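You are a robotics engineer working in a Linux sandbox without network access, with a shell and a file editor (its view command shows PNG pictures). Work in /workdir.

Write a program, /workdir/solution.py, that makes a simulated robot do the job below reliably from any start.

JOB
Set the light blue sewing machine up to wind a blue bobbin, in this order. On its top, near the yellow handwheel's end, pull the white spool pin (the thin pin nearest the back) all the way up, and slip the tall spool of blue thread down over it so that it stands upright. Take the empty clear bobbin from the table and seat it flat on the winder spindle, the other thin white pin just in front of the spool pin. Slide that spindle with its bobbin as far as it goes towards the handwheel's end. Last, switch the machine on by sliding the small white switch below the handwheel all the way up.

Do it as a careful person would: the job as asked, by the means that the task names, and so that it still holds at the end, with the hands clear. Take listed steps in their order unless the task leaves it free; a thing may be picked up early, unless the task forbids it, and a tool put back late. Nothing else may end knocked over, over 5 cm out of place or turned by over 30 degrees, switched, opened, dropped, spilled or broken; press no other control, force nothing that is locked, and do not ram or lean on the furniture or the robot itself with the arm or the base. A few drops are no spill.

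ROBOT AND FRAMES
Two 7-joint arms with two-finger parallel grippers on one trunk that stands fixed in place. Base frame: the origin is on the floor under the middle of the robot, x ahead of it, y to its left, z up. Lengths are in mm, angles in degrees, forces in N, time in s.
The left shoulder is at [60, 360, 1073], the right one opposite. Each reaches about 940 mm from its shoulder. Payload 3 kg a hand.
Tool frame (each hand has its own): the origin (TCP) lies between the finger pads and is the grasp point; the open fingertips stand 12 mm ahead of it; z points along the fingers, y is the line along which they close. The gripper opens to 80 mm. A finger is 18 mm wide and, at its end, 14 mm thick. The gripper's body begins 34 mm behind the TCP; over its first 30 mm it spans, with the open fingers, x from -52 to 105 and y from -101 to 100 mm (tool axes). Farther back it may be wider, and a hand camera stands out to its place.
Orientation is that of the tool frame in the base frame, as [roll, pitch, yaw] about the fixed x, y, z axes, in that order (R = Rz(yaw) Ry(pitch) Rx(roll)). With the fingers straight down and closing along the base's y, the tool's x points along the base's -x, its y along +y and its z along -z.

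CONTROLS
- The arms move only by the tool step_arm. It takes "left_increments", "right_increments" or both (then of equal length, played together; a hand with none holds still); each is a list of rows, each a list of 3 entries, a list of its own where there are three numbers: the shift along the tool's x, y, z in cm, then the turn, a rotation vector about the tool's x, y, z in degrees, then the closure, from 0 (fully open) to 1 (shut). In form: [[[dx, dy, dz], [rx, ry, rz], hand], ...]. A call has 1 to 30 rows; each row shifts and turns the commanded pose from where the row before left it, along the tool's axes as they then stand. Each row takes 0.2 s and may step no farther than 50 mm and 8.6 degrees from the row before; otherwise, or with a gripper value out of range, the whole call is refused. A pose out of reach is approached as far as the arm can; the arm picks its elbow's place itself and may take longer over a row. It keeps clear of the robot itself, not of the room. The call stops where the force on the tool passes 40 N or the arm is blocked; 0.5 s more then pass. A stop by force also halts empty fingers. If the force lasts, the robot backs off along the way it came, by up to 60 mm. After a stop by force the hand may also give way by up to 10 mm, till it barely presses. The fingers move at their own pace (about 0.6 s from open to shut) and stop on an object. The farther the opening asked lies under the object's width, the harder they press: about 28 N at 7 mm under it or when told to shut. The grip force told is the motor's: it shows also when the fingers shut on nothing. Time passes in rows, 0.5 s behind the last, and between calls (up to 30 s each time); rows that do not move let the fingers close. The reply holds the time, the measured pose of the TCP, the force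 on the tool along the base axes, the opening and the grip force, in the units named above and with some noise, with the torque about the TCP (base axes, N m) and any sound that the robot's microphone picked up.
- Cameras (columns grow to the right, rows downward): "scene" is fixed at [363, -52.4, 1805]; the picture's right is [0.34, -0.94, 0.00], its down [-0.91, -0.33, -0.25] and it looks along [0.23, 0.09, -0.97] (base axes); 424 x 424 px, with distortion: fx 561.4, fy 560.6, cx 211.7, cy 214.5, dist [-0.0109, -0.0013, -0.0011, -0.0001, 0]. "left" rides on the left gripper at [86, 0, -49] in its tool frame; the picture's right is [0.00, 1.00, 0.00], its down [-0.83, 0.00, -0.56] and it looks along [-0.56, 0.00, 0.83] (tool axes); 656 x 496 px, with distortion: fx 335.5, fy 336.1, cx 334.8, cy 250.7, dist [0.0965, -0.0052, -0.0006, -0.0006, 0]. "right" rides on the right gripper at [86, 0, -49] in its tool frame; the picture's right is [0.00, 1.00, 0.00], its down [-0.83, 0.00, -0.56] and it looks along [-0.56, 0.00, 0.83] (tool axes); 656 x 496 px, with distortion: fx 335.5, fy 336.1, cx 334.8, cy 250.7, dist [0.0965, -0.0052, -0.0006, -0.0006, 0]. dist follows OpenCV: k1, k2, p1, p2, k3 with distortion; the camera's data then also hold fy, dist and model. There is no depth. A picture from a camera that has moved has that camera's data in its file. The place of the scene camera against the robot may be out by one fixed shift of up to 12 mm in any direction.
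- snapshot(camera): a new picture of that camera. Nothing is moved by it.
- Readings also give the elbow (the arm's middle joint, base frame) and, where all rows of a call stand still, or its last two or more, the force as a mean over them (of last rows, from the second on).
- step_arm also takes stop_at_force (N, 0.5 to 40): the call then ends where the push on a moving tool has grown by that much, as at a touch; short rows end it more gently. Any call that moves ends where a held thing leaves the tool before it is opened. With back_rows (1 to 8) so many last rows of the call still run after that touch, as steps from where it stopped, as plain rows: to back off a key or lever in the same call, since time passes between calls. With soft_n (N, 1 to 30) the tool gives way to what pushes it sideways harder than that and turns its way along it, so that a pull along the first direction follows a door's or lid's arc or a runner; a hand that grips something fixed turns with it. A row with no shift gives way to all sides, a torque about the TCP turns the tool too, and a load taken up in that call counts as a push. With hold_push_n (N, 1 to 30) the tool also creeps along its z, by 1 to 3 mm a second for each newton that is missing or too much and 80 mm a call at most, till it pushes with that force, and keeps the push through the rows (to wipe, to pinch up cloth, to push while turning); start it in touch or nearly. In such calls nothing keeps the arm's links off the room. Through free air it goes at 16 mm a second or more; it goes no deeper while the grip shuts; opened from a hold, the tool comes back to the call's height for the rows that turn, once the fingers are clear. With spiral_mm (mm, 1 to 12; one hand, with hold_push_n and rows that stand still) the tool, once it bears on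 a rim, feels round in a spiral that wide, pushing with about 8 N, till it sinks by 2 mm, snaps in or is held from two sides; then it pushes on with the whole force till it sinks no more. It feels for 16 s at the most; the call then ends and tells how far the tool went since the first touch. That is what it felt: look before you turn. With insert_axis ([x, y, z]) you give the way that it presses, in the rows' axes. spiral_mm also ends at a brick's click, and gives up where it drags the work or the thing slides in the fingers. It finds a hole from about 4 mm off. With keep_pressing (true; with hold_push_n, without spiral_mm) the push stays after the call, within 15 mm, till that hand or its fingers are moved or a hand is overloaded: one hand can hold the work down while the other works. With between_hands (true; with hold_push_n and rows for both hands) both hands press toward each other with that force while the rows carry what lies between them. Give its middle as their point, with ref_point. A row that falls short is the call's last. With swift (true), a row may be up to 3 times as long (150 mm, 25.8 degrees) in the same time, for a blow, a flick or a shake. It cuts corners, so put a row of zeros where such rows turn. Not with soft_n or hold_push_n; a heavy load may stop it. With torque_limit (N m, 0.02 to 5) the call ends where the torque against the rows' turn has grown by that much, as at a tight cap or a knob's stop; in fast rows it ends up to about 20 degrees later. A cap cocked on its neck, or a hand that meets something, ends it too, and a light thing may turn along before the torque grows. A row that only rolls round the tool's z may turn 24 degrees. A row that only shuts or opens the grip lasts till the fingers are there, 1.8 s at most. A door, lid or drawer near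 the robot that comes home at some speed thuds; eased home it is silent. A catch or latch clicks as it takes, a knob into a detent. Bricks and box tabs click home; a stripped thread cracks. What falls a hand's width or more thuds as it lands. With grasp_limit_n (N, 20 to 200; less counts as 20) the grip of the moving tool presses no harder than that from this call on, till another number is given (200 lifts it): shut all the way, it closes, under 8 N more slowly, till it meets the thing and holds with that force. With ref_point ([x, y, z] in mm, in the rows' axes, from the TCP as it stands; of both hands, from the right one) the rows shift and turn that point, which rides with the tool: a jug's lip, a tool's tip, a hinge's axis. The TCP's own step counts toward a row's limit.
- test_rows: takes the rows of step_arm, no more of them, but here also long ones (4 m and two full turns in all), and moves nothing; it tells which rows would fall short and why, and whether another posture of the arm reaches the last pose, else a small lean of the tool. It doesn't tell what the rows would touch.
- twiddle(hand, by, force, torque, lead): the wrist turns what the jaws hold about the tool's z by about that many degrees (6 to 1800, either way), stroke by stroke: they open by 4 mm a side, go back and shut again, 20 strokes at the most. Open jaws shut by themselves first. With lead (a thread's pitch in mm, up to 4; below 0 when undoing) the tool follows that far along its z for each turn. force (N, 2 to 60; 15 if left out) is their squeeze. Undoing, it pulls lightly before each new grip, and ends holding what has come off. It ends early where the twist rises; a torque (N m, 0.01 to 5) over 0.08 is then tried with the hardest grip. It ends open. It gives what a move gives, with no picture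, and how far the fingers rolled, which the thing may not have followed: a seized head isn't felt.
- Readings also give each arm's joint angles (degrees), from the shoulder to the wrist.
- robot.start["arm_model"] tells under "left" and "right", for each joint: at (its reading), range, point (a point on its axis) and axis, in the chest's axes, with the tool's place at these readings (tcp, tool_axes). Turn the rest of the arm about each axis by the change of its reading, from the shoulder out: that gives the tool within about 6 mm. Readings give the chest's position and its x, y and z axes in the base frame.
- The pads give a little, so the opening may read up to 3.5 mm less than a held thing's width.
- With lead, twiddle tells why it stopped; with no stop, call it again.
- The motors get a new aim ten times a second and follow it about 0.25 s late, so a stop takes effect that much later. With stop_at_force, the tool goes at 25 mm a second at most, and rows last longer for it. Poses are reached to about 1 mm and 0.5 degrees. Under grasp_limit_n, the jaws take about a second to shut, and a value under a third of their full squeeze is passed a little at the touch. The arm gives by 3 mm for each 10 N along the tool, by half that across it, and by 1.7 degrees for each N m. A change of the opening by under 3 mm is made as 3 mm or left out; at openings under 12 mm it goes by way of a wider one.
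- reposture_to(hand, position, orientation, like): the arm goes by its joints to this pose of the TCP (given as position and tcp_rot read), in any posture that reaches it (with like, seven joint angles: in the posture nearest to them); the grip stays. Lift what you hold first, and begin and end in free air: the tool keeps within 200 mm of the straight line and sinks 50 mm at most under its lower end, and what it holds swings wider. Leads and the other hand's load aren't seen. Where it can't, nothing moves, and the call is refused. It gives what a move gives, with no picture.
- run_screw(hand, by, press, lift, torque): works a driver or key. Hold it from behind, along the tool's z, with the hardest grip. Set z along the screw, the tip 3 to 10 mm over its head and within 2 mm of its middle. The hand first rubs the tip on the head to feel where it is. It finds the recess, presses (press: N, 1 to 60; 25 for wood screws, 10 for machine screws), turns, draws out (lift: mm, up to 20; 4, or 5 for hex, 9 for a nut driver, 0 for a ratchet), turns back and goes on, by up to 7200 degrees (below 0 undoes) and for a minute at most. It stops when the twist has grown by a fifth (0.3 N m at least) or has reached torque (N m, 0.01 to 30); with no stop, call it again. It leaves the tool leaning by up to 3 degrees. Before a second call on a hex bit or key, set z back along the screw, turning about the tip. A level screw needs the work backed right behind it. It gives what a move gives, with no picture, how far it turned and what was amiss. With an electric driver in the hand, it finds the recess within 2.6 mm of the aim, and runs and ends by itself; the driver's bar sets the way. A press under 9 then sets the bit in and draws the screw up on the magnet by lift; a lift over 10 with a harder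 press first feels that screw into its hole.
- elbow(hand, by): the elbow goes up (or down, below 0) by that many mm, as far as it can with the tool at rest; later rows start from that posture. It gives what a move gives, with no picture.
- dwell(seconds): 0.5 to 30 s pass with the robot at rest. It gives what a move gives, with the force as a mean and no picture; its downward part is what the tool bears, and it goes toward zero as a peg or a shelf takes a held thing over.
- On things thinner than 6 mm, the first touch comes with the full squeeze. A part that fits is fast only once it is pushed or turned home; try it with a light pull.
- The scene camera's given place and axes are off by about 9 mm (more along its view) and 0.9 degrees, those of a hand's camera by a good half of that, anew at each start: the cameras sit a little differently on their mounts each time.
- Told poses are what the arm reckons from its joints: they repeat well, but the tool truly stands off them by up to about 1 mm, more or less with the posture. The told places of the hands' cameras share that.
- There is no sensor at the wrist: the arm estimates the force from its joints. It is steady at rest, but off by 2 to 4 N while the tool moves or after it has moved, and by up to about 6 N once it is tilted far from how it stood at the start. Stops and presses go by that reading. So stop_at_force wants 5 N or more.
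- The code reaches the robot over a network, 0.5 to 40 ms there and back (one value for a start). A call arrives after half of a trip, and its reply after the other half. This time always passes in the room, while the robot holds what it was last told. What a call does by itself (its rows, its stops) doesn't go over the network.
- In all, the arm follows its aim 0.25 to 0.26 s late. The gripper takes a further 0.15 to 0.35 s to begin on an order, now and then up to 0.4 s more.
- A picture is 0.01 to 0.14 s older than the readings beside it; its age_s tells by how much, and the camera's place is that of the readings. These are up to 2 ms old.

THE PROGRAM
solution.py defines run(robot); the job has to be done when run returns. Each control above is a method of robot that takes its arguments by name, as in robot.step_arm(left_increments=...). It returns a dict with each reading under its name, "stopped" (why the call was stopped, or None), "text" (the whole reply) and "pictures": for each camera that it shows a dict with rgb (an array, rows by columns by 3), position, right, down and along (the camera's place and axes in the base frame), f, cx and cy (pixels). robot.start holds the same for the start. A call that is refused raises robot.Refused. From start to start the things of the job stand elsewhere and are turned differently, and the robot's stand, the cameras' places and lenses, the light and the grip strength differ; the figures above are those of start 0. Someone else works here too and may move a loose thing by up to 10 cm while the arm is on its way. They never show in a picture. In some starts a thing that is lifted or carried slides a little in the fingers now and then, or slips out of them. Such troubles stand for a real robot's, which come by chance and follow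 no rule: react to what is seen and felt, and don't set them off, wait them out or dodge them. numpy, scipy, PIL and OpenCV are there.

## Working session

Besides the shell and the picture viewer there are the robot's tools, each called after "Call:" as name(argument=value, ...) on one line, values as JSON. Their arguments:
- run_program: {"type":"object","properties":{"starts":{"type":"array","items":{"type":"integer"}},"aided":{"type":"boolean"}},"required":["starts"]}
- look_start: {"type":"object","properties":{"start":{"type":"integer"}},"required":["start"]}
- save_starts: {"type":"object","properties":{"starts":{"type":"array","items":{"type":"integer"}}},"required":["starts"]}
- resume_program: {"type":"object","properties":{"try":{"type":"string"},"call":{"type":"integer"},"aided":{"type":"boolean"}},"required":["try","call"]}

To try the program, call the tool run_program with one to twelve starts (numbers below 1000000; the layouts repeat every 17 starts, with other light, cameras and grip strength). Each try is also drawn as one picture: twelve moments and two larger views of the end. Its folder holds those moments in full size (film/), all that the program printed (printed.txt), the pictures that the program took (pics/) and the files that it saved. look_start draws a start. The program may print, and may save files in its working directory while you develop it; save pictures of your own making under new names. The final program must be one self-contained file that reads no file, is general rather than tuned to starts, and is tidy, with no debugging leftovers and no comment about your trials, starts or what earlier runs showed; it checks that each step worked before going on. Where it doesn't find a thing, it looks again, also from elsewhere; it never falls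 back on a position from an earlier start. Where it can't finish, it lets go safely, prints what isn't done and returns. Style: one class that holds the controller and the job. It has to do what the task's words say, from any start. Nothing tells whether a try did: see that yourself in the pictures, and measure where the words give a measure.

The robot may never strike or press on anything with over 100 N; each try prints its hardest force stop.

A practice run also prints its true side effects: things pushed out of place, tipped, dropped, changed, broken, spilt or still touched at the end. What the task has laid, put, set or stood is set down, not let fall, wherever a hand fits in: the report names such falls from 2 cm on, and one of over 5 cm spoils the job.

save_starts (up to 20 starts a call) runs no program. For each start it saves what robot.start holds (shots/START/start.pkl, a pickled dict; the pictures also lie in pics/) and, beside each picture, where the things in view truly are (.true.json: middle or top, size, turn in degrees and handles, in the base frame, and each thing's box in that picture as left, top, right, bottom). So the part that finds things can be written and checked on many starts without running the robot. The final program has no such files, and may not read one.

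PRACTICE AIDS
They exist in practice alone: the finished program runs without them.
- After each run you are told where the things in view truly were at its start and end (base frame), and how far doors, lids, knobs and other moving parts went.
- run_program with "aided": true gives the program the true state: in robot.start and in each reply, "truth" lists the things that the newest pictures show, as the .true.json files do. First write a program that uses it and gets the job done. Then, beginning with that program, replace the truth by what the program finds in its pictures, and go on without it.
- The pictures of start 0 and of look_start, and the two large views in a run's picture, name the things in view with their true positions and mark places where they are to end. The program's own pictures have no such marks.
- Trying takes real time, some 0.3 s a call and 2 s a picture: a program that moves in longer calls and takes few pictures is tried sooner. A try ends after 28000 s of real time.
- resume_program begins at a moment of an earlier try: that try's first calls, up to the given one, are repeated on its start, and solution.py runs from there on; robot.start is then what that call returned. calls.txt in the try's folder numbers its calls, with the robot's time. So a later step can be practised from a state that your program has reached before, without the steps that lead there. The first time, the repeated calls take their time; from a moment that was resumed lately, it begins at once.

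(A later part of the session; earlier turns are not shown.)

```bash
cd /workdir; cat dev/p2_job.py
```

```text
def blue_patch(view):
    """The middle pixel of the largest light blue patch, or None."""
    pixels = view.rgb.reshape(-1, 3)
    grey = np.median(pixels[pixels.sum(1) > np.median(pixels.sum(1))], 0)
    red, green, blue = np.moveaxis(view.rgb / grey, 2, 0)
    mask = ((blue > 1.2 * red) & (green > 1.08 * red) & (blue > 0.75)).astype(np.uint8)
    mask = cv2.morphologyEx(mask, cv2.MORPH_CLOSE, np.ones((5, 5), np.uint8))
    _, _, stats, middles = cv2.connectedComponentsWithStats(mask)
    areas = stats[1:, cv2.CC_STAT_AREA]
    return middles[1 + np.argmax(areas)] if areas.size and areas.max() > 1000 else None


def side_colour(view, centre, radius):
    """The colour of the side of an upright round thing that faces the camera."""
    angles = np.radians(bearing(view.eye - centre) + np.linspace(-50, 50, 9))
    ring = np.c_[np.cos(angles), np.sin(angles), np.zeros_like(angles)]
    return np.median(sample(view.rgb, project(view, centre + radius * ring)), 0)


def has_blue_thread(view, centre):
    red, green, blue = side_colour(view, centre - 10 * UP, 12) / np.median(view.rgb, (0, 1))
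    return blue > 1.4 * red and blue > 1.2 * green


def has_no_thread(view, centre):
    around = np.median(sample(view.rgb, project(view, lathe(centre, (17, -BOBBIN_HEIGHT / 2)))), 0)
    return (side_colour(view, centre - 2.8 * UP, 7.5) / around).min() > 0.8


SPOOL = SimpleNamespace(name="blue spool", parts=spool_parts(), radius=SPOOL_RADIUS, height=SPOOL_HEIGHT,
                        is_wanted=has_blue_thread, grip_height=35.0, opening=50.0, heading=-35.0)
BOBBIN = SimpleNamespace(name="empty bobbin", parts=bobbin_parts(), radius=BOBBIN_RADIUS, height=BOBBIN_HEIGHT,
                         is_wanted=has_no_thread, grip_height=14.5, opening=38.0, heading=-20.0)


# ---------------------------------------------------------------- the controller and the job

class BobbinWinding:
    """Drives both arms through the job. A step that goes wrong raises RuntimeError and is tried anew."""

    def __init__(self, robot):
        self.robot, self.state = robot, robot.start
        self.aims = {hand: self.pose(hand)[0] for hand in SHOULDERS}
        self.opening = dict.fromkeys(SHOULDERS, FULL_GAP)
        self.camera_errors = {hand: [] for hand in SHOULDERS}
        self.origin, self.yaw = None, 0.0
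        self.lift = self.slide = 0.0
        self.spool_on = self.bobbin_on = False
        self.load = None

    # ---- arms

    def pose(self, hand):
        angles = self.state[hand + "_tcp_rot"]
        return (np.array(self.state[hand + "_position"], float),
                Rotation.from_euler("xyz", angles, degrees=True).as_matrix())

    def gap(self, hand):
        return self.state[hand + "_finger_gap"]

    def drive(self, hand, position, axes, stride, **options):
        """Goes straight towards a pose in rows of at most stride; tells whether the arm was stopped."""
        start, start_axes = self.aims[hand], self.pose(hand)[1]
        shift, length = position - start, np.linalg.norm(position - start)
        twist = np.zeros(3) if axes is None else Rotation.from_matrix(start_axes.T @ axes).as_rotvec(degrees=True)
        count = int(np.ceil(max(length / stride, np.linalg.norm(twist) / 6, 1)))
        rows = [[(shift @ start_axes @ turn(twist * k / count) / count / 10).tolist(), (twist / count).tolist(),
                 1 - self.opening[hand] / FULL_GAP] for k in range(count)]
        for first in range(0, count, 30):
            self.state = self.robot.step_arm(**{hand + "_increments": rows[first:first + 30]}, **options)
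            if self.state["stopped"]:
                break

        # The arm lands with some scatter, so a short move corrects the aim only in part.
        reached = self.pose(hand)[0]
        if self.state["stopped"]:
            position = start + shift * ((reached - start) @ shift) / max(length ** 2, 1e-6)
        rough = length > 25 or np.linalg.norm(reached - position) > 4
        self.aims[hand] = position + (reached - position) * (1 if rough else 0.3)
        if self.load and self.gap("left") < self.load.thing.radius:
            name, self.load = self.load.thing.name, None
            raise RuntimeError(f"the {name} slipped out")
        return bool(self.state["stopped"])

    def move(self, hand, position, axes=None, stride=35.0):
        """Goes to a pose through free air."""
        if self.drive(hand, position, axes, stride):
            raise RuntimeError(f"the {hand} arm was stopped: {self.state['stopped']}")
        if np.linalg.norm(self.pose(hand)[0] - position) > 12:
            raise RuntimeError(f"the {hand} arm can't reach its aim")

    def settle(self, hand, position, axes):
        """Moves, and makes up for what the arm falls short by."""
        for _ in range(3):
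            self.move(hand, position, axes, 15.0)
            if np.linalg.norm(self.pose(hand)[0] - position) < 0.5:
                break

    def feel(self, hand, position, force, stride=2.0, axes=None):
        """Goes slowly towards a position; tells whether it met something with that force."""
        return self.drive(hand, position, axes, stride, stop_at_force=force)

    def shift(self, hand, offset, stride=10.0):
        self.move(hand, self.aims[hand] + offset, None, stride)

    def rise(self, hand, height):
        if self.aims[hand][2] < height - 3:
            self.shift(hand, (height - self.aims[hand][2]) * UP, 25.0)

    def open_to(self, hand, opening):
        self.opening[hand] = opening
        self.shift(hand, np.zeros(3))

    def park(self, hand):
        """Takes the hand up, then back in front of its shoulder."""
        if self.origin is not None:
            self.rise(hand, self.origin[2] + 110)
        if not (hand == "left" and self.load):
            self.opening[hand] = FULL_GAP
        self.move(hand, SHOULDERS[hand] + PARKED, tool_axes(0))

    def least_tilt(self, hand, position, heading):
        """How far the fingers must lean towards the heading to reach the position with ease."""
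        for tilt in range(45):
            along = tool_axes(heading, tilt)[:, 2]
            wrist = position - WRIST_BEHIND * along - SHOULDERS[hand]
            if np.hypot(wrist @ along, np.linalg.norm(np.cross(wrist, along)) - WRIST_ASIDE) < EASY_STRETCH:
                break
        return tilt

    # ---- cameras

    def look(self, hand):
        """A picture from the hand's camera, with the camera's place corrected."""
        self.state = self.robot.dwell(seconds=0.5)
        view = make_view(self.robot.snapshot(camera=hand)["pictures"][hand])
        position, axes = self.pose(hand)
        view.eye, view.axes = (view.eye - position) @ axes, axes.T @ view.axes
        if self.gap(hand) > FULL_GAP - 2:
            self.calibrate(hand, view)
        if not self.camera_errors[hand]:
            raise RuntimeError(f"the {hand} camera doesn't show its fingers")
        error = np.median(self.camera_errors[hand], 0)
        undo = axes @ turn(error[3:]).T
        view.eye, view.axes = position + undo @ (view.eye - error[:3]), undo @ view.axes
        view.covers = [position + cover @ axes.T for cover in finger_covers(self.gap(hand))]
        return view

    def calibrate(self, hand, view):
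        """Notes how far the open fingers seem to be off their place in a view given in the tool frame."""
        fingers, along = finger_parts(self.gap(hand)), view.axes[:, 2]
        if self.camera_errors[hand]:
            guess = np.median(self.camera_errors[hand], 0)[:3]
        else:
            depths = np.outer(np.arange(-26, 27, 2), along)
            tries = [best_shift(view, placed(fingers, depth), depth, 18, along) for depth in depths]
            best = np.argmax([value for value, _ in tries])
            guess = depths[best] + tries[best][1]
        error, value = fit(view, lambda v: placed(fingers, v[:3], turn(v[3:])),
                           [*guess, 0, 0, 0], [3, 3, 3, 0.3, 0.3, 0.5])
        if value > 0.6:
            self.camera_errors[hand].append(error)

    # ---- the machine

    def on_machine(self, point):
        return self.origin + turn(self.yaw * UP) @ point

    def winder_parts(self, slide):
        return loaded_spindle_parts(slide) if self.bobbin_on else spindle_parts(slide)

    def top_parts(self, view, values, slide):
        """The machine's top for the values of its origin and its turn, the nearest post first."""
        origin, axes = values[:3], turn(values[3:])
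        spool = [Part(lathe(0, (SPOOL_RADIUS + 1, 0), (SPOOL_RADIUS + 1, SPOOL_HEIGHT)))]
        posts = [(STOPPER, stopper_parts()), (SPINDLE, self.winder_parts(slide)),
                 (np.zeros(3), spool if self.spool_on else pin_parts(self.lift))]
        posts.sort(key=lambda post: np.linalg.norm(view.eye - self.on_machine(post[0])))
        return placed([part for _, parts in posts for part in parts], origin, axes)

    def measure_machine(self, view, within=6.0):
        """Corrects the machine's place from a view; tells whether it was seen near the old one."""
        guess = np.array([*self.origin, 0, 0, self.yaw])
        tries = [(*best_shift(view, self.top_parts(view, guess, slide), self.on_machine(SPINDLE), within), slide)
                 for slide in (0.0, WINDER_TRAVEL)]
        _, shift, slide = max(tries, key=lambda item: item[0])
        guess[:3] += shift
        values, value = fit(view, lambda v: self.top_parts(view, v, slide), guess,
                            [3, 3, 2, 0.3, 0.3, 1], (8, 5, 3, 2, 1.5))
        if value > 0.45:
            self.origin, self.yaw, self.slide = values[:3], values[5], slide
        return value > 0.45

    def search_view(self, view, around):
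        """Seeks the spool pin and the stopper at their distance from each other."""
        pins = candidates(view, pin_parts(self.lift), around, 180, 5)
        stoppers = candidates(view, placed(stopper_parts(), -STOPPER), around, 180, 8)
        best = (0.55, None)
        for pin, stopper in product(pins, stoppers):
            scale = np.linalg.norm(STOPPER) / max(np.linalg.norm(stopper - pin), 1)
            if 0.7 < scale < 1.3:
                yaw = (bearing(stopper - pin) - bearing(STOPPER) + 180) % 360 - 180
                parts = stopper_parts() + spindle_parts() + pin_parts(self.lift)
                values, value = fit(view, lambda v: placed(parts, v[:3], turn(v[3] * UP)),
                                    [*(view.eye + (pin - view.eye) * scale), yaw], [20, 20, 20, 10], (8, 5, 3, 2, 1.5))
                best = max(best, (value, values), key=lambda item: item[0])
        if best[1] is not None:
            self.origin, self.yaw = best[1][:3], best[1][3]
        return best[1] is not None

    def find_machine(self):
        """Looks from above where the scene camera shows light blue, then round about."""
        scene = make_view(self.robot.snapshot(camera="scene")["pictures"]["scene"])
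        patch, level = blue_patch(scene), (SHOULDERS["right"][2] - 110) * UP
        middle = level + [700, -150, 0] if patch is None else onto_plane(scene, patch, level)
        for offset in ([0, 0], [-90, 0], [0, -120], [0, 120], [80, 0], [-90, -240], [-90, 240]):
            around = middle + [offset[0] - 80, offset[1] - 20, 0]
            self.move("right", around + [-50, 0, 200], tool_axes(0))
            if self.search_view(self.look("right"), around):
                return
        raise RuntimeError("the sewing machine wasn't found")

    def hover(self, hand, point, heading):
        """Takes the hand over a point of the machine, and returns a view in which that was measured."""
        position, heading = self.on_machine(point), self.yaw + heading
        self.rise(hand, position[2])
        self.move(hand, position, tool_axes(heading, self.least_tilt(hand, position, heading)))
        return self.view_of_machine(hand)

    def view_of_machine(self, hand):
        view = self.look(hand)
        if not self.measure_machine(view) and not self.measure_machine(view, 110):
            raise RuntimeError("the machine's top isn't seen where it was")
        return view

    def read_travel(self, view, parts_at, full):
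        """How far along its travel a sliding part stands, given its parts at any travel."""
        def model(values):
            return placed(parts_at(values[0]), self.origin, turn(self.yaw * UP))
        guess = max(np.linspace(0, full, 33), key=lambda travel: score(view, model([travel])))
        return fit(view, model, [guess], [1])[0][0]

    # ---- loose things

    def locate(self, view, thing, guess, least=0.45):
        """The middle of the thing where it stands near the guess, or None."""
        _, shift = best_shift(view, placed(thing.parts, guess), guess, 8)
        centre, value = fit(view, lambda v: placed(thing.parts, v), guess + shift, [3, 3, 0.3])
        return centre if value > least and in_picture(view, project(view, centre), 25) else None

    def survey(self, thing):
        """Looks over the table in front of the machine: the wanted thing's middle, and all that stands there."""
        table, others = self.origin[2] - MACHINE_HEIGHT, []
        self.opening["left"] = FULL_GAP
        for x, y in ([0, 290], [-100, 290], [90, 290], [0, 440], [-130, 440], [0, 200], [-220, 200]):
            middle = self.on_machine([x, y, -MACHINE_HEIGHT])
            self.move("left", middle + [-110, 0, 270], tool_axes(0))
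            view, wanted = self.look("left"), []
            for kind in (SPOOL, BOBBIN):
                for guess in candidates(view, kind.parts, middle + kind.height / 2 * UP, 210, 10):
                    centre = self.locate(view, kind, guess, 0.55)
                    if centre is not None:
                        others.append((centre, kind))
                        oblique = np.linalg.norm((centre - view.eye)[:2]) > 0.4 * (view.eye[2] - table)
                        if kind is thing and oblique and thing.is_wanted(view, centre):
                            wanted.append(centre)
            if wanted:
                return wanted[0], [(at, kind) for at, kind in others if np.linalg.norm(at - wanted[0]) > 10]
        raise RuntimeError(f"the {thing.name} wasn't found")

    def clearance(self, points, others):
        """The least distance from the points to the machine and to the things on the table."""
        local = (points - self.origin) @ turn(self.yaw * UP)
        outside = np.c_[MACHINE_CORNERS[0] - local[:, :2], local[:, :2] - MACHINE_CORNERS[1], local[:, 2] - 50]
        return min([outside.max(1).min()] + [
            np.maximum(np.linalg.norm((points - centre)[:, :2], axis=1) - kind.radius,
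                       points[:, 2] - centre[2] - kind.height / 2).min() for centre, kind in others])

    def choose_grip(self, thing, centre, others, least_tilt):
        """The heading and tilt at which the hand reaches the thing with most room round it."""
        position = centre + (thing.grip_height - thing.height / 2) * UP
        straight = bearing(position - SHOULDERS["left"])

        def grip(heading):
            return heading, max(least_tilt, self.least_tilt("left", position, heading))

        def cost(heading_and_tilt):
            heading, tilt = heading_and_tilt
            axes = tool_axes(heading, tilt)
            sight = np.linspace(centre, position + 35 * UP + axes @ CAMERA, 12)
            room = self.clearance(position + hand_points(thing.opening) @ axes.T, others)
            return (10 * max(0, 6 - room) + max(0, 20 - room) + max(0, 10 - self.clearance(sight, others)) / 2
                    + (tilt - least_tilt) + abs(heading - straight) / 20)

        return min(map(grip, range(-110, 71, 5)), key=cost)

    def fetch(self, thing, post_top):
        """Finds the thing and lifts it, held so that the hand can bring it upright over the post."""
        centre, others = self.survey(thing)
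        over_post = self.on_machine(post_top) + (thing.grip_height + 20) * UP
        tilt = self.least_tilt("left", over_post, self.yaw + thing.heading)
        heading, tilt = self.choose_grip(thing, centre, others, tilt)
        self.move("left", np.append(centre[:2], self.origin[2] + 30), tool_axes(heading, tilt))
        self.grasp(thing, centre, heading, tilt)

    def grasp(self, thing, centre, heading, tilt):
        """Comes down on an upright thing, watching that it stays there, and lifts it."""
        axes, to_grip = tool_axes(heading, tilt), (thing.grip_height - thing.height / 2) * UP
        self.opening["left"] = thing.opening
        for height in (80, 35):
            self.move("left", centre + to_grip + height * UP, axes)
            view = self.look("left")
            centre = self.locate(view, thing, centre, 0.35)
            if centre is None or not thing.is_wanted(view, centre):
                raise RuntimeError(f"the {thing.name} is no longer where it was")
        self.feel("left", centre + to_grip + 8 * UP, 8, 4, axes)
        if thing is SPOOL:
            self.feel("left", centre + to_grip, 8, 2, axes)
        else:
            self.feel("left", centre + to_grip - 5 * UP, 6, 1.5, axes)
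            self.shift("left", 0.8 * UP)
        if self.pose("left")[0][2] > (centre + to_grip)[2] + 3.5:
            raise RuntimeError(f"the hand met something on its way to the {thing.name}")
        self.open_to("left", 0.0)
        if abs(self.gap("left") - 2 * thing.radius + 1) > 2.5:
            raise RuntimeError(f"the fingers didn't close on the {thing.name}")
        position, axes = self.pose("left")
        self.load = SimpleNamespace(thing=thing, tilt=tilt, centre=(centre - position) @ axes, axes=axes.T)
        self.shift("left", 60 * UP)

    def load_foot(self):
        """The middle of the held thing's lower end, in the tool frame."""
        return self.load.centre - self.load.axes[:, 2] * self.load.thing.height / 2

    def load_place(self):
        position, axes = self.pose("left")
        return position + axes @ self.load_foot()

    def measure_load(self, view):
        """Corrects how the held thing lies in the hand."""
        position, axes = self.pose("left")
        load, covers = self.load, view.covers
        view.covers = covers if load.thing is SPOOL else []

        def model(values):
            return placed(load.thing.parts, position + axes @ values[:3], axes @ turn(values[3:]) @ load.axes)

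        values, value = fit(view, model, [*load.centre, 0, 0, 0], [2, 2, 2, 2, 3, 2], (8, 5, 3, 2, 1.5))
        if value < 0.4:
            raise RuntimeError(f"the {load.thing.name} isn't seen in the hand")
        view.covers = covers + [np.vstack([part.points for part in model(values)])]
        load.centre, load.axes = values[:3], turn(values[3:]) @ load.axes

    def upright_pose(self, foot):
        """The pose of the hand that holds its load upright with the lower end at foot."""
        axes = tool_axes(self.yaw + self.load.thing.heading, self.load.tilt)
        axes = turn(np.degrees(np.cross(axes @ self.load.axes[:, 2], UP))) @ axes
        return foot - axes @ self.load_foot(), axes

    def lower(self, foot, force, stride):
        position, axes = self.upright_pose(foot)
        return self.feel("left", position, force, stride, axes)

    def line_up(self, post_top):
        """Brings the load's hole over the top of a post, both seen in the same pictures."""
        position, axes = self.upright_pose(self.on_machine(post_top) + 30 * UP)
        self.rise("left", self.origin[2] + 110)
        self.move("left", np.append(position[:2], max(position[2], self.origin[2] + 110)), axes)
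        for height in (20, 5, 5, 5, 5):
            self.settle("left", *self.upright_pose(self.on_machine(post_top) + height * UP))
            view = self.look("left")
            self.measure_load(view)
            if not self.measure_machine(view):
                raise RuntimeError("the machine's top isn't seen where it was")
            if np.linalg.norm(self.load_place() - self.on_machine(post_top) - 5 * UP) < 1:
                break
        return view

    def let_go(self, opening):
        self.load = None
        self.open_to("left", opening)
        self.shift("left", 45 * UP, 8)

    # ---- the steps of the job

    def raise_pin(self):
        if self.origin is None:
            self.find_machine()
        self.lift = self.read_travel(self.hover("right", [10, 10, 80], 0), pin_parts, PIN_TRAVEL)
        self.opening["right"] = 20.0
        axes = tool_axes(self.yaw - 15)
        self.move("right", self.on_machine([0, 0, 75]), axes)
        self.settle("right", self.on_machine((self.lift + 32) * UP), axes)
        self.view_of_machine("right")
        self.feel("right", self.on_machine((self.lift + 14.5) * UP), 8, 3, axes)
        self.open_to("right", 0.0)
        if not 2.5 < self.gap("right") < 6.5:
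            raise RuntimeError("the fingers didn't close on the spool pin")
        top = self.pose("right")[0] + (PIN_TRAVEL - self.lift) * UP
        if self.lift < PIN_TRAVEL - 4:
            self.feel("right", top - 3 * UP, 12, 3)
        self.feel("right", top + 3 * UP, 6, 0.5)
        self.open_to("right", 20.0)
        self.shift("right", 25 * UP)
        self.lift = PIN_TRAVEL
        self.lift = self.read_travel(self.hover("right", [10, 10, 80], 0), pin_parts, PIN_TRAVEL)
        if self.lift < PIN_TRAVEL - 1:
            raise RuntimeError("the spool pin isn't all the way up")
        self.park("right")

    def mount_spool(self):
        top = (PIN_TOP + PIN_TRAVEL) * UP
        if self.lift < PIN_TRAVEL - 2:
            self.park("left")
            self.raise_pin()
        if not self.load:
            self.fetch(SPOOL, top)
        self.line_up(top)
        for height in (46, 38, 26, 14, 3, -1.5):
            self.lower(self.on_machine(height * UP), 6, 1.5)
            if self.load_place()[2] > self.origin[2] + max(height, 0) + 2.5:
                self.lift = 0.0
                raise RuntimeError("the spool doesn't go down over the pin")
        tilt = self.load.tilt
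        self.let_go(40)
        self.spool_on = True
        view = self.hover("left", [0, 0, 110], -20)
        centre = self.locate(view, SPOOL, self.on_machine(SPOOL_HEIGHT / 2 * UP))
        if centre is None or np.linalg.norm((centre - self.origin)[:2]) > 3:
            self.spool_on, self.lift = False, 0.0
            raise RuntimeError("the spool doesn't stand on the pin")
        self.lift = self.read_travel(view, pin_tip_parts, PIN_TRAVEL)
        if self.lift < PIN_TRAVEL - 2:
            self.grasp(SPOOL, centre, self.yaw + SPOOL.heading, tilt)
            self.spool_on = False
            raise RuntimeError("the spool pushed the pin down")

    def enter_spindle(self):
        """Taps the bobbin on the spindle's tip, each time where the hole is likeliest, till it goes on."""
        tip = self.on_machine(SPINDLE + SPINDLE_TOP * UP)
        offsets = box(np.linspace(-2, 2, 41), np.linspace(-1.2, 1.2, 25), [0])
        chances = np.exp(-0.5 * np.sum((offsets[:, :2] / [0.6, 0.35]) ** 2, 1))
        spots = tip + offsets @ turn((self.yaw + BOBBIN.heading) * UP).T
        for _ in range(8):
            spot = spots[np.argmax(chances)]
            self.move("left", *self.upright_pose(spot + 2.5 * UP))
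            self.lower(spot - 4 * UP, 8, 0.8)
            foot = self.load_place()
            if foot[2] < tip[2] - 2.5:
                return
            chances *= 1 - 0.85 * np.exp(-(np.linalg.norm((spots - foot)[:, :2], axis=1) / 0.5) ** 4)
        raise RuntimeError("the bobbin doesn't go onto the spindle")

    def mount_bobbin(self):
        top = SPINDLE + SPINDLE_TOP * UP
        if not self.load:
            self.fetch(BOBBIN, top)
        self.line_up(top)
        self.enter_spindle()
        seat = self.origin[2] + SPINDLE_SEAT
        for height in (7, -2):
            self.lower(np.append(self.load_place()[:2], seat + height), 8, 1)
        self.measure_load(self.look("left"))
        if self.load_place()[2] > seat + 2:
            raise RuntimeError("the bobbin doesn't go down the spindle")
        self.let_go(26)
        self.bobbin_on = True
        view = self.hover("left", SPINDLE + [0, 15, 75], -10)
        raised = self.read_travel(view, lambda raised: loaded_spindle_parts(0.0, raised), SPINDLE_TOP)
        if raised > 1.5:
            raise RuntimeError("the bobbin isn't seated")
        self.park("left")

    def slide_winder(self):
        self.hover("right", SPINDLE + [10, 10, 80], 0)
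        self.opening["right"] = 9.0
        axes = tool_axes(self.yaw - 49)
        self.move("right", self.on_machine(SPINDLE + 75 * UP), axes)
        self.settle("right", self.on_machine(SPINDLE + [-self.slide, 0, 50]), axes)
        self.view_of_machine("right")
        touch = self.on_machine(SPINDLE + [-self.slide, 0, SPINDLE_SEAT + BOBBIN_HEIGHT + FINGER_TIP])
        self.settle("right", touch + 9 * UP, axes)
        self.feel("right", touch - 4 * UP, 6, 1)
        if abs(self.pose("right")[0][2] - touch[2]) > 2.5:
            raise RuntimeError("the fingers don't find the bobbin on its seat")
        self.shift("right", 0.9 * UP)
        self.open_to("right", 0.0)
        if not 2.5 < self.gap("right") < 6.5:
            raise RuntimeError("the fingers didn't close on the spindle")
        self.feel("right", self.pose("right")[0] - turn(self.yaw * UP) @ [WINDER_TRAVEL + 3, 0, 0], 7, 0.5)
        self.open_to("right", 14.0)
        self.shift("right", 45 * UP, 8)
        view = self.hover("right", SPINDLE + [0, 20, 75], 0)
        if self.read_travel(view, loaded_spindle_parts, WINDER_TRAVEL) < WINDER_TRAVEL - 0.6:
            raise RuntimeError("the spindle isn't all the way over")

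    def read_switch(self):
        view = self.look("right")
        axes = turn(self.yaw * UP)

        def model(values):
            return placed(switch_parts(values[3]), values[:3], axes)

        tries = [(*best_shift(view, model([*self.origin, travel]), self.on_machine(SWITCH), 6, axes[:, 0]), travel)
                 for travel in np.linspace(0, SWITCH_TRAVEL, 11)]
        _, shift, travel = max(tries, key=lambda item: item[0])
        values, value = fit(view, model, [*(self.origin + shift), travel], [0.5, 2, 2, 1])
        if value < 0.5:
            raise RuntimeError("the switch isn't seen")
        self.origin = values[:3]
        return values[3]

    def switch_on(self):
        """Pushes the knob up with the edge of one fingertip, which keeps the hand beside the handwheel."""
        axes = tool_axes(self.yaw, 55)
        self.opening["right"] = 40.0
        edge = axes @ [-FINGER_HALF_WIDTH, -self.opening["right"] / 2 - 5, FINGER_TIP]
        under = SWITCH + [-2.3, 0, -11]
        self.rise("right", self.origin[2] + 75)
        self.move("right", self.on_machine([-170, 80, 80]), tool_axes(self.yaw, 30))
        self.move("right", self.on_machine([-125, 82, -120]), axes)
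        self.read_switch()
        self.settle("right", self.on_machine(under - [15, 0, 0]) - edge, axes)
        self.read_switch()
        self.feel("right", self.on_machine(under) - edge, 6, 2, axes)
        self.feel("right", self.aims["right"] + (SWITCH_TRAVEL + 10) * UP, 8, 1)
        self.shift("right", -2 * UP)
        self.move("right", self.on_machine([-125, 82, -120]), axes, 10)
        travel = self.read_switch()
        self.move("right", self.on_machine([-170, 80, 80]), tool_axes(self.yaw, 30))
        if travel < SWITCH_TRAVEL - 0.7:
            raise RuntimeError("the switch isn't all the way up")
        self.park("right")

    # ---- the whole job

    def start_up(self):
        for hand in SHOULDERS:
            self.park(hand)
            self.look(hand)

    def withdraw(self):
        """Takes both hands clear of the work; only a carried thing stays in the fingers."""
        for hand in SHOULDERS:
            if self.opening[hand] == 0 and not (hand == "left" and self.load):
                self.open_to(hand, self.gap(hand) + 8)
            position, axes = self.pose(hand)
            if hand == "right" and self.origin is not None and position[2] < self.origin[2]:
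                self.shift(hand, -70 * axes[:, 2])
            if np.linalg.norm(position - SHOULDERS[hand] - PARKED) > 20:
                self.park(hand)

    def attempt(self, step):
        for _ in range(6):
            try:
                step()
                return True
            except RuntimeError as reason:
                print("Setback:", reason)
                self.withdraw()
        return False

    def run(self):
        steps = [(self.start_up, "the cameras aren't checked"),
                 (self.raise_pin, "the spool pin isn't up"),
                 (self.mount_spool, "the spool isn't on its pin"),
                 (self.mount_bobbin, "the bobbin isn't on the spindle"),
                 (self.slide_winder, "the spindle isn't slid over"),
                 (self.switch_on, "the machine isn't switched on")]
        for index, (step, _) in enumerate(steps):
            if not self.attempt(step):
                print("Not done:", "; ".join(missing for _, missing in steps[index:]))
                return
        print("The machine is set up to wind the bobbin.")


def run(robot):
    BobbinWinding(robot).run()
```

```bash
cd /workdir; cat dev/p3_debug.py dev/mk.sh dev/sum.sh dev/show.py; cat runs/010_start4/printed.txt | cut -c1-220
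```

```text
# ================= debug wrappers (not in the final program)
import pickle, sys, time, traceback
np.set_printoptions(precision=2, suppress=True, linewidth=220)
_job = None
def _short(a):
    if isinstance(a, SimpleNamespace): return getattr(a, 'name', 'view')
    if isinstance(a, np.ndarray) and a.shape == (3, 3): return 'h%.0f/t%.1f' % (bearing(-a[:, 0]), np.degrees(np.arccos(-a[2, 2])))
    if isinstance(a, list) and a and isinstance(a[0], tuple): return '%d others' % len(a)
    if isinstance(a, (list, tuple)) and a and isinstance(a[0], (tuple, np.ndarray, list)): return '[' + ' '.join(map(_short, a)) + ']'
    if isinstance(a, tuple): return '(' + ' '.join(map(_short, a)) + ')'
    if isinstance(a, (float, np.floating)): return '%.2f' % a
    if callable(a): return ''
    return str(a)
def _wrap(name, arm=False):
    f = getattr(BobbinWinding, name)
    def g(self, *a, **k):
        try: r = f(self, *a, **k)
        except RuntimeError as e:
            print('  !', name, ' '.join(map(_short, a)), e); raise
        extra = ''
        if arm:
            h = a[0]; s = self.state
            extra = '| at %s F %s gap %s %s' % (s[h + '_position'], s[h + '_contact_force'], s[h + '_finger_gap'], (s['stopped'] or '')[:17])
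        print('%3d %6.1f' % (self.robot.n, self.state['clock']), name, ' '.join(map(_short, a)), '->', _short(r), extra)
        return r
    setattr(BobbinWinding, name, g)
for _n in ('feel', 'open_to'): _wrap(_n, True)
_lower = BobbinWinding.lower
def lower(self, foot, *a):
    r = _lower(self, foot, *a)
    post = self.on_machine(SPINDLE if self.load.thing is BOBBIN else np.zeros(3))
    print('      foot', self.load.thing.name, (self.load_place() - post) @ turn(self.load.thing.heading * UP))
    return r
BobbinWinding.lower = lower
for _n in dir(BobbinWinding):
    if _n.split('_')[0] in ('read', 'survey', 'choose', 'search', 'find', 'is'): _wrap(_n)
_fit = fit
def fit(view, model, guess, spread, *a):
    values, value = _fit(view, model, guess, spread, *a)
    who = sys._getframe(1).f_code.co_name
    if who != 'calibrate' and sys._getframe(2).f_code.co_name not in ('survey',) and who != 'search_view':
        print('      fit', who, 'pic', view.n, values, '%.2f' % value)
        L = outlines(view, model(values))
        if L: view.marks.append(np.vstack([l.pixels for l in L]))
    return values, value
_make = make_view
_views = []
def make_view(picture):
    v = _make(picture); v.n = _job.robot.n; v.marks = []; v.raw = np.asarray(picture['rgb']); 
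    for old in _views: old.fields = {}; old.rgb = None
    _views.append(v); v.state = {k: x for k, x in _job.state.items() if k not in ('pictures', 'text', 'arm_model')}
    return v
class _Counted:
    def __init__(s, r): s.r = r; s.n = 0; s.start = r.start; s.Refused = r.Refused
    def __getattr__(s, name):
        def call(**k):
            s.n += 1; rep = getattr(s.r, name)(**k)
            if rep.get('heard') or (rep.get('stopped') and 'as much as was asked' not in rep['stopped']): print('%3d' % s.n, name, 'EVENT', rep.get('heard'), rep.get('stopped'))
            return rep
        return call
def run(robot):
    global _job
    _job = BobbinWinding(_Counted(robot))
    try:
        globals().get('_main', BobbinWinding.run)(_job)
    except Exception:
        traceback.print_exc(file=sys.stdout)
    print('camera errors', {h: (np.median(e, 0), np.std(e, 0)) for h, e in _job.camera_errors.items() if e})
    for v in _views: v.fields = {}; v.rgb = None
    pickle.dump([{k: x for k, x in vars(v).items() if k != 'raw'} for v in _views], open('views.pkl', 'wb'))
#!/bin/bash
cd /workdir
if [ "$1" = final ]; then cat dev/p1_vision.py dev/p2_job.py > solution.py; else cat dev/p1_vision.py dev/p2_job.py dev/p3_debug.py $1 > solution.py; fi
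python3 -c "import ast;ast.parse(open('solution.py').read())" && wc -l solution.py
#!/bin/bash
# one-line-per-event summary of the runs with this number
for r in /workdir/runs/$1_*; do echo "== $(basename $r)"; grep -E "Setback|Not done|EVENT.* (stopped|thud)|Traceback|Error|choose_grip|foot empty|read_travel view|read_switch  |set up" $r/printed.txt | sed -E 's/ +/ /g; s/^ ?[0-9]+ [0-9.]+ //; s/read_travel view/trav/; s/read_switch/sw/; s/choose_grip/grip/; s/foot empty bobbin/f/' | cut -c1-170 | tr '\n' '|' ; echo; done
# show.py run cols size k  n[,cx,cy] ...   (marks drawn unless n starts with 'r')
import sys,pickle,cv2,numpy as np,glob
run=sys.argv[1]; cols=int(sys.argv[2]); S=int(sys.argv[3]); k=float(sys.argv[4]); ims=[]
def one(run,a):
    V={v['n']:v for v in pickle.load(open(run+'/views.pkl','rb'))}
    raw=a[0]=='r'; p=a.lstrip('r').split(','); n=int(p[0]); v=V[n]
    f=sorted(glob.glob(f'{run}/pics/*.png'),key=lambda f:int(f.split('/')[-1].split('_')[0]))[-len(V):][list(V).index(n)]; im=cv2.imread(f)
    P=np.vstack(v['marks']) if v['marks'] else np.array([[328.,248]])
    c=np.array(p[1:3],float) if len(p)>1 else (P.min(0)+P.max(0))/2
    im=cv2.warpAffine(im,np.array([[k,0,S/2-k*c[0]],[0,k,S/2-k*c[1]]]),(S,S),flags=cv2.INTER_CUBIC)
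    if not raw:
        for x,y in np.round((P-c)*k+S/2).astype(int): cv2.circle(im,(int(x),int(y)),0,(0,0,255),-1)
    cv2.putText(im,run.split('/')[-1]+' '+str(n)+' '+f.split('/')[-1],(3,12),0,0.4,(0,0,255),1); return im
for a in sys.argv[5:]:
    if a.startswith('runs/'): run=a
    else: ims.append(one(run,a))
while len(ims)%cols: ims.append(np.zeros_like(ims[0]))
cv2.imwrite('dev/a.png',np.vstack([np.hstack(ims[i:i+cols]) for i in range(0,len(ims),cols)]))
 10    9.6 search_view view [ 634.86 -158.36  963.  ] -> True 
 10    9.6 find_machine  -> None 
      fit measure_machine pic 13 [ 650.34 -167.14  985.34    0.03    0.09    0.35] 0.73
      fit read_travel pic 13 [-0.03] 0.83
 13   12.5 read_travel view  32.00 -> -0.03 
      fit measure_machine pic 17 [ 649.9  -167.29  985.45    0.08    0.27    0.41] 0.74
 18   18.2 feel right [ 649.9  -167.29  999.92] 8 3 h-15/t0.0 -> False | at [650.0, -167.4, 999.8] F [0.4, 0.2, 0.5] gap 19.9 
 19   19.4 open_to right 0.00 -> None | at [650.1, -167.1, 999.7] F [1.6, 2.2, -0.1] gap 4.6 
 20   21.9 feel right [ 650.1  -167.1  1028.73] 12 3 -> False | at [650.1, -167.1, 1028.5] F [1.4, 0.8, -2.0] gap 4.6 
 21   25.0 feel right [ 650.1  -167.1  1034.73] 6 0.50 -> True | at [650.2, -167.2, 1031.8] F [0.9, 1.6, -2.4] gap 4.6 stopped in row 13
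 22   26.1 open_to right 20.00 -> None | at [650.2, -167.2, 1031.8] F [1.5, 1.7, -1.4] gap 20.5 
      fit measure_machine pic 27 [ 650.23 -167.32  985.41    0.06    0.1     0.38] 0.76
      fit read_travel pic 27 [32.13] 0.84
 27   30.1 read_travel view  32.00 -> 32.13 
 32   38.3 survey blue spool -> [[633.93  99.66 771.41] 2 others] 
 32   38.3 choose_grip blue spool [633.93  99.66 771.41] 2 others 11 -> (-25 11) 
      fit locate pic 36 [635.09  99.06 771.66] 0.80
      fit locate pic 39 [635.23  99.43 771.89] 0.76
 40   48.8 feel left [635.23  99.43 792.89] 8 4 h-25/t11.0 -> False | at [636.1, 99.0, 793.2] F [-1.3, -0.6, 0.7] gap 50.0 
 41   50.4 feel left [635.23  99.43 784.89] 8 2 h-25/t11.0 -> False | at [634.8, 99.0, 784.4] F [1.2, -0.6, -0.1] gap 50.0 
 42   52.0 open_to left 0.00 -> None | at [634.8, 98.9, 784.4] F [1.2, -0.5, -0.1] gap 23.9 
      fit measure_load pic 50 [ 2.48 -0.16 12.19  0.02  0.51  0.1 ] 0.71
      fit measure_machine pic 50 [ 649.62 -167.57  986.06    0.04    0.23    0.17] 0.65
      fit measure_load pic 55 [ 2.8  -0.26 12.12 -0.03 -0.14 -0.04] 0.70
      fit measure_machine pic 55 [ 649.62 -167.51  985.94    0.02    0.26    0.25] 0.61
 56   66.7 feel left [ 650.07 -167.49 1066.38] 6 1.50 h-35/t11.4 -> False | at [649.9, -167.2, 1066.2] F [0.8, -2.1, -0.5] gap 23.8 
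      foot blue spool [-0.23  0.22 45.82]
 57   68.4 feel left [ 650.07 -167.49 1058.38] 6 1.50 h-35/t11.4 -> False | at [650.5, -168.0, 1057.9] F [0.6, -1.0, 0.5] gap 23.8 
      foot blue spool [ 0.54 -0.33 37.52]
 58   70.5 feel left [ 650.07 -167.49 1046.38] 6 1.50 h-35/t11.4 -> False | at [650.4, -168.1, 1046.7] F [1.2, -0.8, 0.0] gap 23.8 
      foot blue spool [ 0.64 -0.35 26.32]
 59   72.8 feel left [ 650.07 -167.49 1034.38] 6 1.50 h-35/t11.4 -> False | at [650.0, -167.6, 1034.1] F [0.8, 0.2, 0.3] gap 23.8 
      foot blue spool [-0.04 -0.17 13.72]
 60   75.0 feel left [ 650.07 -167.49 1023.38] 6 1.50 h-35/t11.4 -> False | at [650.3, -167.6, 1024.1] F [1.4, 0.1, 1.1] gap 23.8 
      foot blue spool [0.33 0.17 3.72]
 61   76.3 feel left [ 650.07 -167.49 1018.88] 6 1.50 h-35/t11.4 -> False | at [650.0, -166.8, 1020.5] F [1.4, -1.0, 1.8] gap 23.8 
      foot blue spool [-0.37  0.66  0.12]
 62   77.4 open_to left 40 -> None | at [649.8, -166.8, 1019.5] F [0.9, -0.6, 0.2] gap 39.7 
      fit measure_machine pic 67 [ 649.65 -167.52  986.08   -0.04    0.02    0.39] 0.69
      fit locate pic 67 [ 650.13 -167.23 1008.2 ] 0.69
      fit read_travel pic 67 [32.24] 0.50
 67   82.2 read_travel view  32.00 -> 32.24 
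 76   94.1 survey empty bobbin -> [[751.67 130.64 755.87] 10 others] 
 76   94.1 choose_grip empty bobbin [751.67 130.64 755.87] 10 others 0 -> (5 0) 
      fit locate pic 80 [753.42 130.56 755.77] 0.72
      fit locate pic 83 [753.79 130.63 755.55] 0.81
 84  104.1 feel left [753.79 130.63 772.25] 8 4 h5/t0.0 -> False | at [754.3, 130.6, 773.9] F [0.4, 0.4, 2.2] gap 38.0 
 85  105.3 feel left [753.79 130.63 759.25] 6 1.50 h5/t0.0 -> True | at [755.1, 130.5, 773.8] F [1.6, -0.1, 1.5] gap 38.0 stopped in row 4 
Setback: the hand met something on its way to the empty bobbin
 97  125.2 survey empty bobbin -> [[751.97 130.78 755.87] 10 others] 
 97  125.2 choose_grip empty bobbin [751.97 130.78 755.87] 10 others 0 -> (5 0) 
      fit locate pic 101 [753.45 130.5  755.77] 0.72
      fit locate pic 104 [754.1  130.49 755.64] 0.81
105  135.0 feel left [754.1  130.49 772.34] 8 4 h5/t0.0 -> False | at [755.0, 130.4, 773.6] F [0.4, 0.5, 2.5] gap 37.6 
106  136.4 feel left [754.1  130.49 759.34] 6 1.50 h5/t0.0 -> True | at [755.1, 130.5, 773.6] F [1.3, -0.5, 0.8] gap 37.6 stopped in row 4 
Setback: the hand met something on its way to the empty bobbin
118  156.7 survey empty bobbin -> [[751.92 131.1  755.88] 10 others] 
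118  156.7 choose_grip empty bobbin [751.92 131.1  755.88] 10 others 0 -> (5 0) 
      fit locate pic 122 [753.83 130.64 755.79] 0.71
      fit locate pic 125 [753.71 130.74 755.55] 0.80
126  166.7 feel left [753.71 130.74 772.25] 8 4 h5/t0.0 -> False | at [754.8, 130.9, 773.6] F [1.4, 0.8, 2.7] gap 37.6 
127  168.1 feel left [753.71 130.74 759.25] 6 1.50 h5/t0.0 -> True | at [754.3, 130.9, 772.2] F [1.0, -0.7, -0.2] gap 37.6 stopped in row 5 
Setback: the hand met something on its way to the empty bobbin
133  178.3 survey empty bobbin -> [[750.65 131.23 755.87] 4 others] 
133  178.3 choose_grip empty bobbin [750.65 131.23 755.87] 4 others 0 -> (5 0) 
      fit locate pic 137 [753.53 130.66 755.79] 0.73
      fit locate pic 140 [754.03 130.71 755.68] 0.80
141  190.2 feel left [754.03 130.71 772.38] 8 4 h5/t0.0 -> False | at [753.9, 130.3, 772.5] F [0.6, -1.0, 1.0] gap 38.6 
142  192.9 feel left [754.03 130.71 759.38] 6 1.50 h5/t0.0 -> True | at [753.9, 130.4, 762.5] F [0.5, -0.2, 1.2] gap 38.6 stopped in row 9 
144  194.7 open_to left 0.00 -> None | at [754.1, 130.3, 763.0] F [0.9, -0.1, -0.6] gap 19.6 
      fit measure_load pic 152 [-0.45 -0.11  7.39  0.04  0.57  0.01] 0.77
      fit measure_machine pic 152 [ 650.01 -167.22  986.15   -0.03    0.05    0.42] 0.70
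      fit measure_load pic 157 [-0.19 -0.07  7.36 -0.   -0.18 -0.22] 0.73
      fit measure_machine pic 157 [ 650.03 -167.29  985.86   -0.08    0.1     0.46] 0.66
159  212.0 feel left [ 629.65 -144.32 1015.92] 8 0.80 h-20/t0.4 -> False | at [629.8, -144.5, 1016.0] F [-0.8, -0.5, 1.4] gap 19.6 
      foot empty bobbin [ 0.16 -0.17 16.98]
160  213.9 feel left [ 629.74 -144.54 1009.72] 8 1 h-20/t0.4 -> False | at [629.8, -144.2, 1009.6] F [0.4, -0.5, 1.7] gap 19.6 
      foot empty bobbin [ 0.06  0.13 10.58]
161  216.2 feel left [ 629.75 -144.21 1000.72] 8 1 h-20/t0.4 -> False | at [629.5, -144.3, 1002.8] F [0.1, 0.1, 3.5] gap 19.6 
      foot empty bobbin [-0.1  -0.02  3.78]
      fit measure_load pic 163 [-0.13  0.08  7.41 -0.09 -0.1  -0.06] 0.82
164  218.4 open_to left 26 -> None | at [629.4, -144.2, 1000.7] F [-0.3, -0.6, -0.1] gap 25.6 
      fit measure_machine pic 169 [ 649.8  -166.97  985.72    0.02    0.15    0.54] 0.74
      fit read_travel pic 169 [0.06] 0.71
169  222.8 read_travel view  20.90 -> 0.06 
      fit measure_machine pic 174 [ 650.62 -166.8   985.5     0.02    0.1     0.63] 0.79
      fit measure_machine pic 179 [ 649.47 -166.35  985.37    0.05    0.03    0.64] 0.78
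181  241.8 feel right [ 629.21 -143.57 1008.67] 6 1 -> True | at [629.6, -143.2, 1013.2] F [1.9, 0.5, 0.4] gap 10.1 stopped in row 13
183  243.4 open_to right 0.00 -> None | at [629.4, -143.5, 1014.2] F [-0.8, 1.0, -0.4] gap 4.2 
184 step_arm EVENT click stopped in row 16 (right hand): the force on the tool changed by as much as was asked; the commanded pose now lies on the row's line, as far along as the tool got
184  247.2 feel right [ 620.4 -143.6 1014.2] 7 0.50 -> True | at [623.6, -143.3, 1014.4] F [1.2, 0.5, 0.0] gap 4.2 stopped in row 16
185  248.3 open_to right 14.00 -> None | at [623.6, -143.4, 1014.4] F [1.2, -0.3, -0.3] gap 14.1 
      fit measure_machine pic 189 [ 650.32 -166.13  985.76    0.16   -0.01    0.99] 0.75
      fit read_travel pic 189 [5.86] 0.68
189  253.3 read_travel view  6.00 -> 5.86 
      fit read_switch pic 193 [ 650.32 -165.99  985.61   -0.1 ] 0.93
193  259.3 read_switch  -> -0.10 
      fit read_switch pic 198 [ 649.78 -166.03  985.26   -0.44] 0.83
198  263.7 read_switch  -> -0.44 
199  265.9 feel right [573.87 -85.03 840.47] 6 2 h1/t55.0 -> False | at [573.9, -85.4, 840.4] F [1.5, 2.0, 0.1] gap 40.1 
200 step_arm EVENT click stopped in row 18 (right hand): the force on the tool changed by as much as was asked; the commanded pose now lies on the row's line, as far along as the tool got
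200  270.0 feel right [573.88 -85.14 860.45] 8 1 -> True | at [573.0, -85.1, 854.7] F [-0.1, 3.2, -3.3] gap 40.1 stopped in row 18
      fit read_switch pic 204 [ 649.89 -165.86  985.38    9.86] 0.92
204  273.5 read_switch  -> 9.86 
The machine is set up to wind the bobbin.
camera errors {'left': (array([ 0.48, -2.94,  1.49,  0.13, -0.16,  0.14]), array([0.21, 0.18, 0.16, 0.03, 0.04, 0.06])), 'right': (array([-3.92, -0.37, -1.83,  0.19, -0.  , -0.34]), array([0.15, 0.13, 0.13, 0.05, 0.01, 0
```

```bash
cd /workdir; ls runs/010_start4; python3 dev/show.py runs/010_start4 2 600 1.0 r76,328,248 r80,328,248 r83,328,248 r133,328,248; cat dev/off.py; cat shots/4/pics/000_scene.true.json 2>/dev/null | head -c 2500
```

```text
calls.txt
film
film.png
pics
printed.txt
solution.py
views.pkl
exec(open('dev/p1_vision.py').read())
import pickle, glob, time
np.set_printoptions(precision=2,suppress=True,linewidth=200)
def draw(v,parts,c=None,k=3,S=320,txt=''):
    L=outlines(v,parts); P=np.vstack([l.pixels for l in L]) if L else np.zeros((1,2))
    if c is None: c=P.mean(0)
    im=cv2.warpAffine(np.clip(v.rgb[:,:,::-1],0,255).astype(np.uint8),np.array([[k,0,S/2-k*c[0]],[0,k,S/2-k*c[1]]]),(S,S),flags=cv2.INTER_CUBIC)
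    for x,y in np.round((P-c)*k+S/2).astype(int): cv2.circle(im,(int(x),int(y)),0,(0,0,255),-1)
    cv2.putText(im,txt,(3,12),0,0.4,(0,0,255),1)
    return im
def sheet(ims,cols,out='dev/a.png'):
    ims=list(ims)
    while len(ims)%cols: ims.append(np.zeros_like(ims[0]))
    cv2.imwrite(out,np.vstack([np.hstack(ims[i:i+cols]) for i in range(0,len(ims),cols)]))
def calib(view,tcp,R,gap):
    parts=finger_parts(gap)
    along=view.axes[:,2]
    best=max((best_shift(view,placed(parts,tcp+d*along,R),tcp+d*along,18,along)+(d,) for d in range(-26,27,2)),key=lambda t:t[0])
    g=np.r_[R.T@(best[1]+best[2]*along),0,0,0]
    model=lambda x:placed(parts,tcp+R@x[:3],R@turn(x[3:]))
    return fit(view,model,g,[3,3,3,.3,.3,.5])
def load(run):
    T=pickle.load(open(f'runs/{run}/true.pkl','rb')); d=T['start']; V={}
    for h in('left','right'):
        v0=make_view(d['pictures'][h]); R=Rotation.from_euler('xyz',d[h+'_tcp_rot'],degrees=True).as_matrix(); P=np.array(d[h+'_position'])
        mt,Mt=R.T@(v0.eye-P),R.T@v0.axes
        fs=sorted(glob.glob(f'runs/{run}/snap*{h}*.pkl'))
        v=make_view(pickle.load(open(fs[0],'rb'))['pic']); v.eye,v.axes=v0.eye,v0.axes
        x,sc=calib(v,P,R,80); Q=turn(x[3:]); m,M=Q.T@(mt-x[:3]),Q.T@Mt
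        for f in fs:
            v=make_view(pickle.load(open(f,'rb'))['pic']); Rr=v.axes@Mt.T; Pp=v.eye-Rr@mt
            v.eye,v.axes,v.tcp,v.tool=Pp+Rr@m,Rr@M,Pp,Rr
            k=f.split('snap_')[1][:-4]; gap=20 if k.startswith('06') else 80
            v.covers=[c@Rr.T+Pp for c in finger_covers(gap)]
            V[k]=v
    return T,V
{"time_s": 0.0, "things": [{"name": "spool pin", "centre": [650.0, -167.0, 978.0], "handles": [[650.0, -167.0, 994.0]], "moves": "slides", "axis": [0.0, 0.0, 1.0], "now": -0.0, "shut_open": [0.0, 32.0]}, {"name": "thread spool", "centre": [635.0, 100.0, 772.0], "size": [26.0, 26.0, 44.0], "yaw": -180.0, "tilt": 0, "foot_top_z": [750.0, 794.0], "box": [159, 150, 175, 170]}, {"name": "spool pin seat", "top": [650.0, -167.0, 986.0], "size": [30.0, 30.0], "yaw": -180.0}, {"name": "empty bobbin", "centre": [754.0, 131.0, 756.0], "size": [20.0, 20.0, 12.0], "yaw": -52.0, "tilt": 0, "foot_top_z": [750.0, 762.0], "box": [171, 98, 181, 110]}, {"name": "winder spindle seat", "top": [630.0, -144.0, 990.0], "size": [24.0, 24.0], "yaw": -180.0}, {"name": "power switch", "centre": [587.0, -109.0, 853.0], "handles": [[585.0, -109.0, 853.0]], "moves": "slides", "axis": [0.0, 0.0, 1.0], "now": -0.0, "shut_open": [0.0, 10.0], "box": [263, 209, 269, 214]}, {"name": "winder spindle", "centre": [630.0, -144.0, 995.0], "moves": "turns", "axis": [0.0, 0.0, 1.0], "pivot": [630.0, -144.0, 986.0], "now": -0.0, "shut_open": [0.0, 360.0], "box": [303, 167, 311, 176]}, {"name": "handwheel", "centre": [580.0, -137.0, 940.0], "handles": [[578.0, -137.0, 940.0]], "moves": "turns", "axis": [-1.0, 0.0, 0.0], "pivot": [583.0, -137.0, 940.0], "now": -0.0, "shut_open": [0.0, 360.0], "box": [268, 195, 306, 221]}, {"name": "stitch dial", "centre": [726.0, -80.0, 947.0], "handles":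 [[726.0, -79.0, 947.0]], "moves": "turns", "axis": [0.0, -1.0, 0.0], "pivot": [726.0, -85.0, 947.0], "now": 40.0, "shut_open": [0.0, 280.0], "box": [275, 97, 294, 129]}, {"name": "tension dial", "centre": [783.0, -96.0, 954.0], "handles": [[783.0, -84.0, 954.0]], "moves": "turns", "axis": [-1.0, 0.0, 0.0], "pivot": [783.0, -96.0, 954.0], "now": 80.0, "shut_open": [0.0, 160.0], "box": [298, 78, 302, 86]}, {"name": "reverse lever", "centre": [645.0, -87.0, 851.0], "handles": [[645.0, -83.0, 855.0]], "moves": "slides", "axis": [0.0, 0.0, -1.0], "now": -0.0, "shut_open": [0.0, 12.0], "box": [258, 170, 266, 183]}, {"name": "sewing machine", "centre": [727.0, -137.0, 875.0], "size": [272.0, 109.0, 251.0], "yaw": -180.0, "tilt": 0, "foot_top_z": [750.0, 1001.0], "box": [249, 42, 373, 237]}, {"name": "power plug", "centre": [580.0, -157.0, 802.0], "size": [10.0, 10.0, 20.0], "yaw": -90.0, "tilt": 90, "foot_top_z": [797.0, 807.0], "box": [282, 225, 291, 241]}, {"name": "thread spool", "centre": [575.0, 140.0, 772.0], "size": [
```

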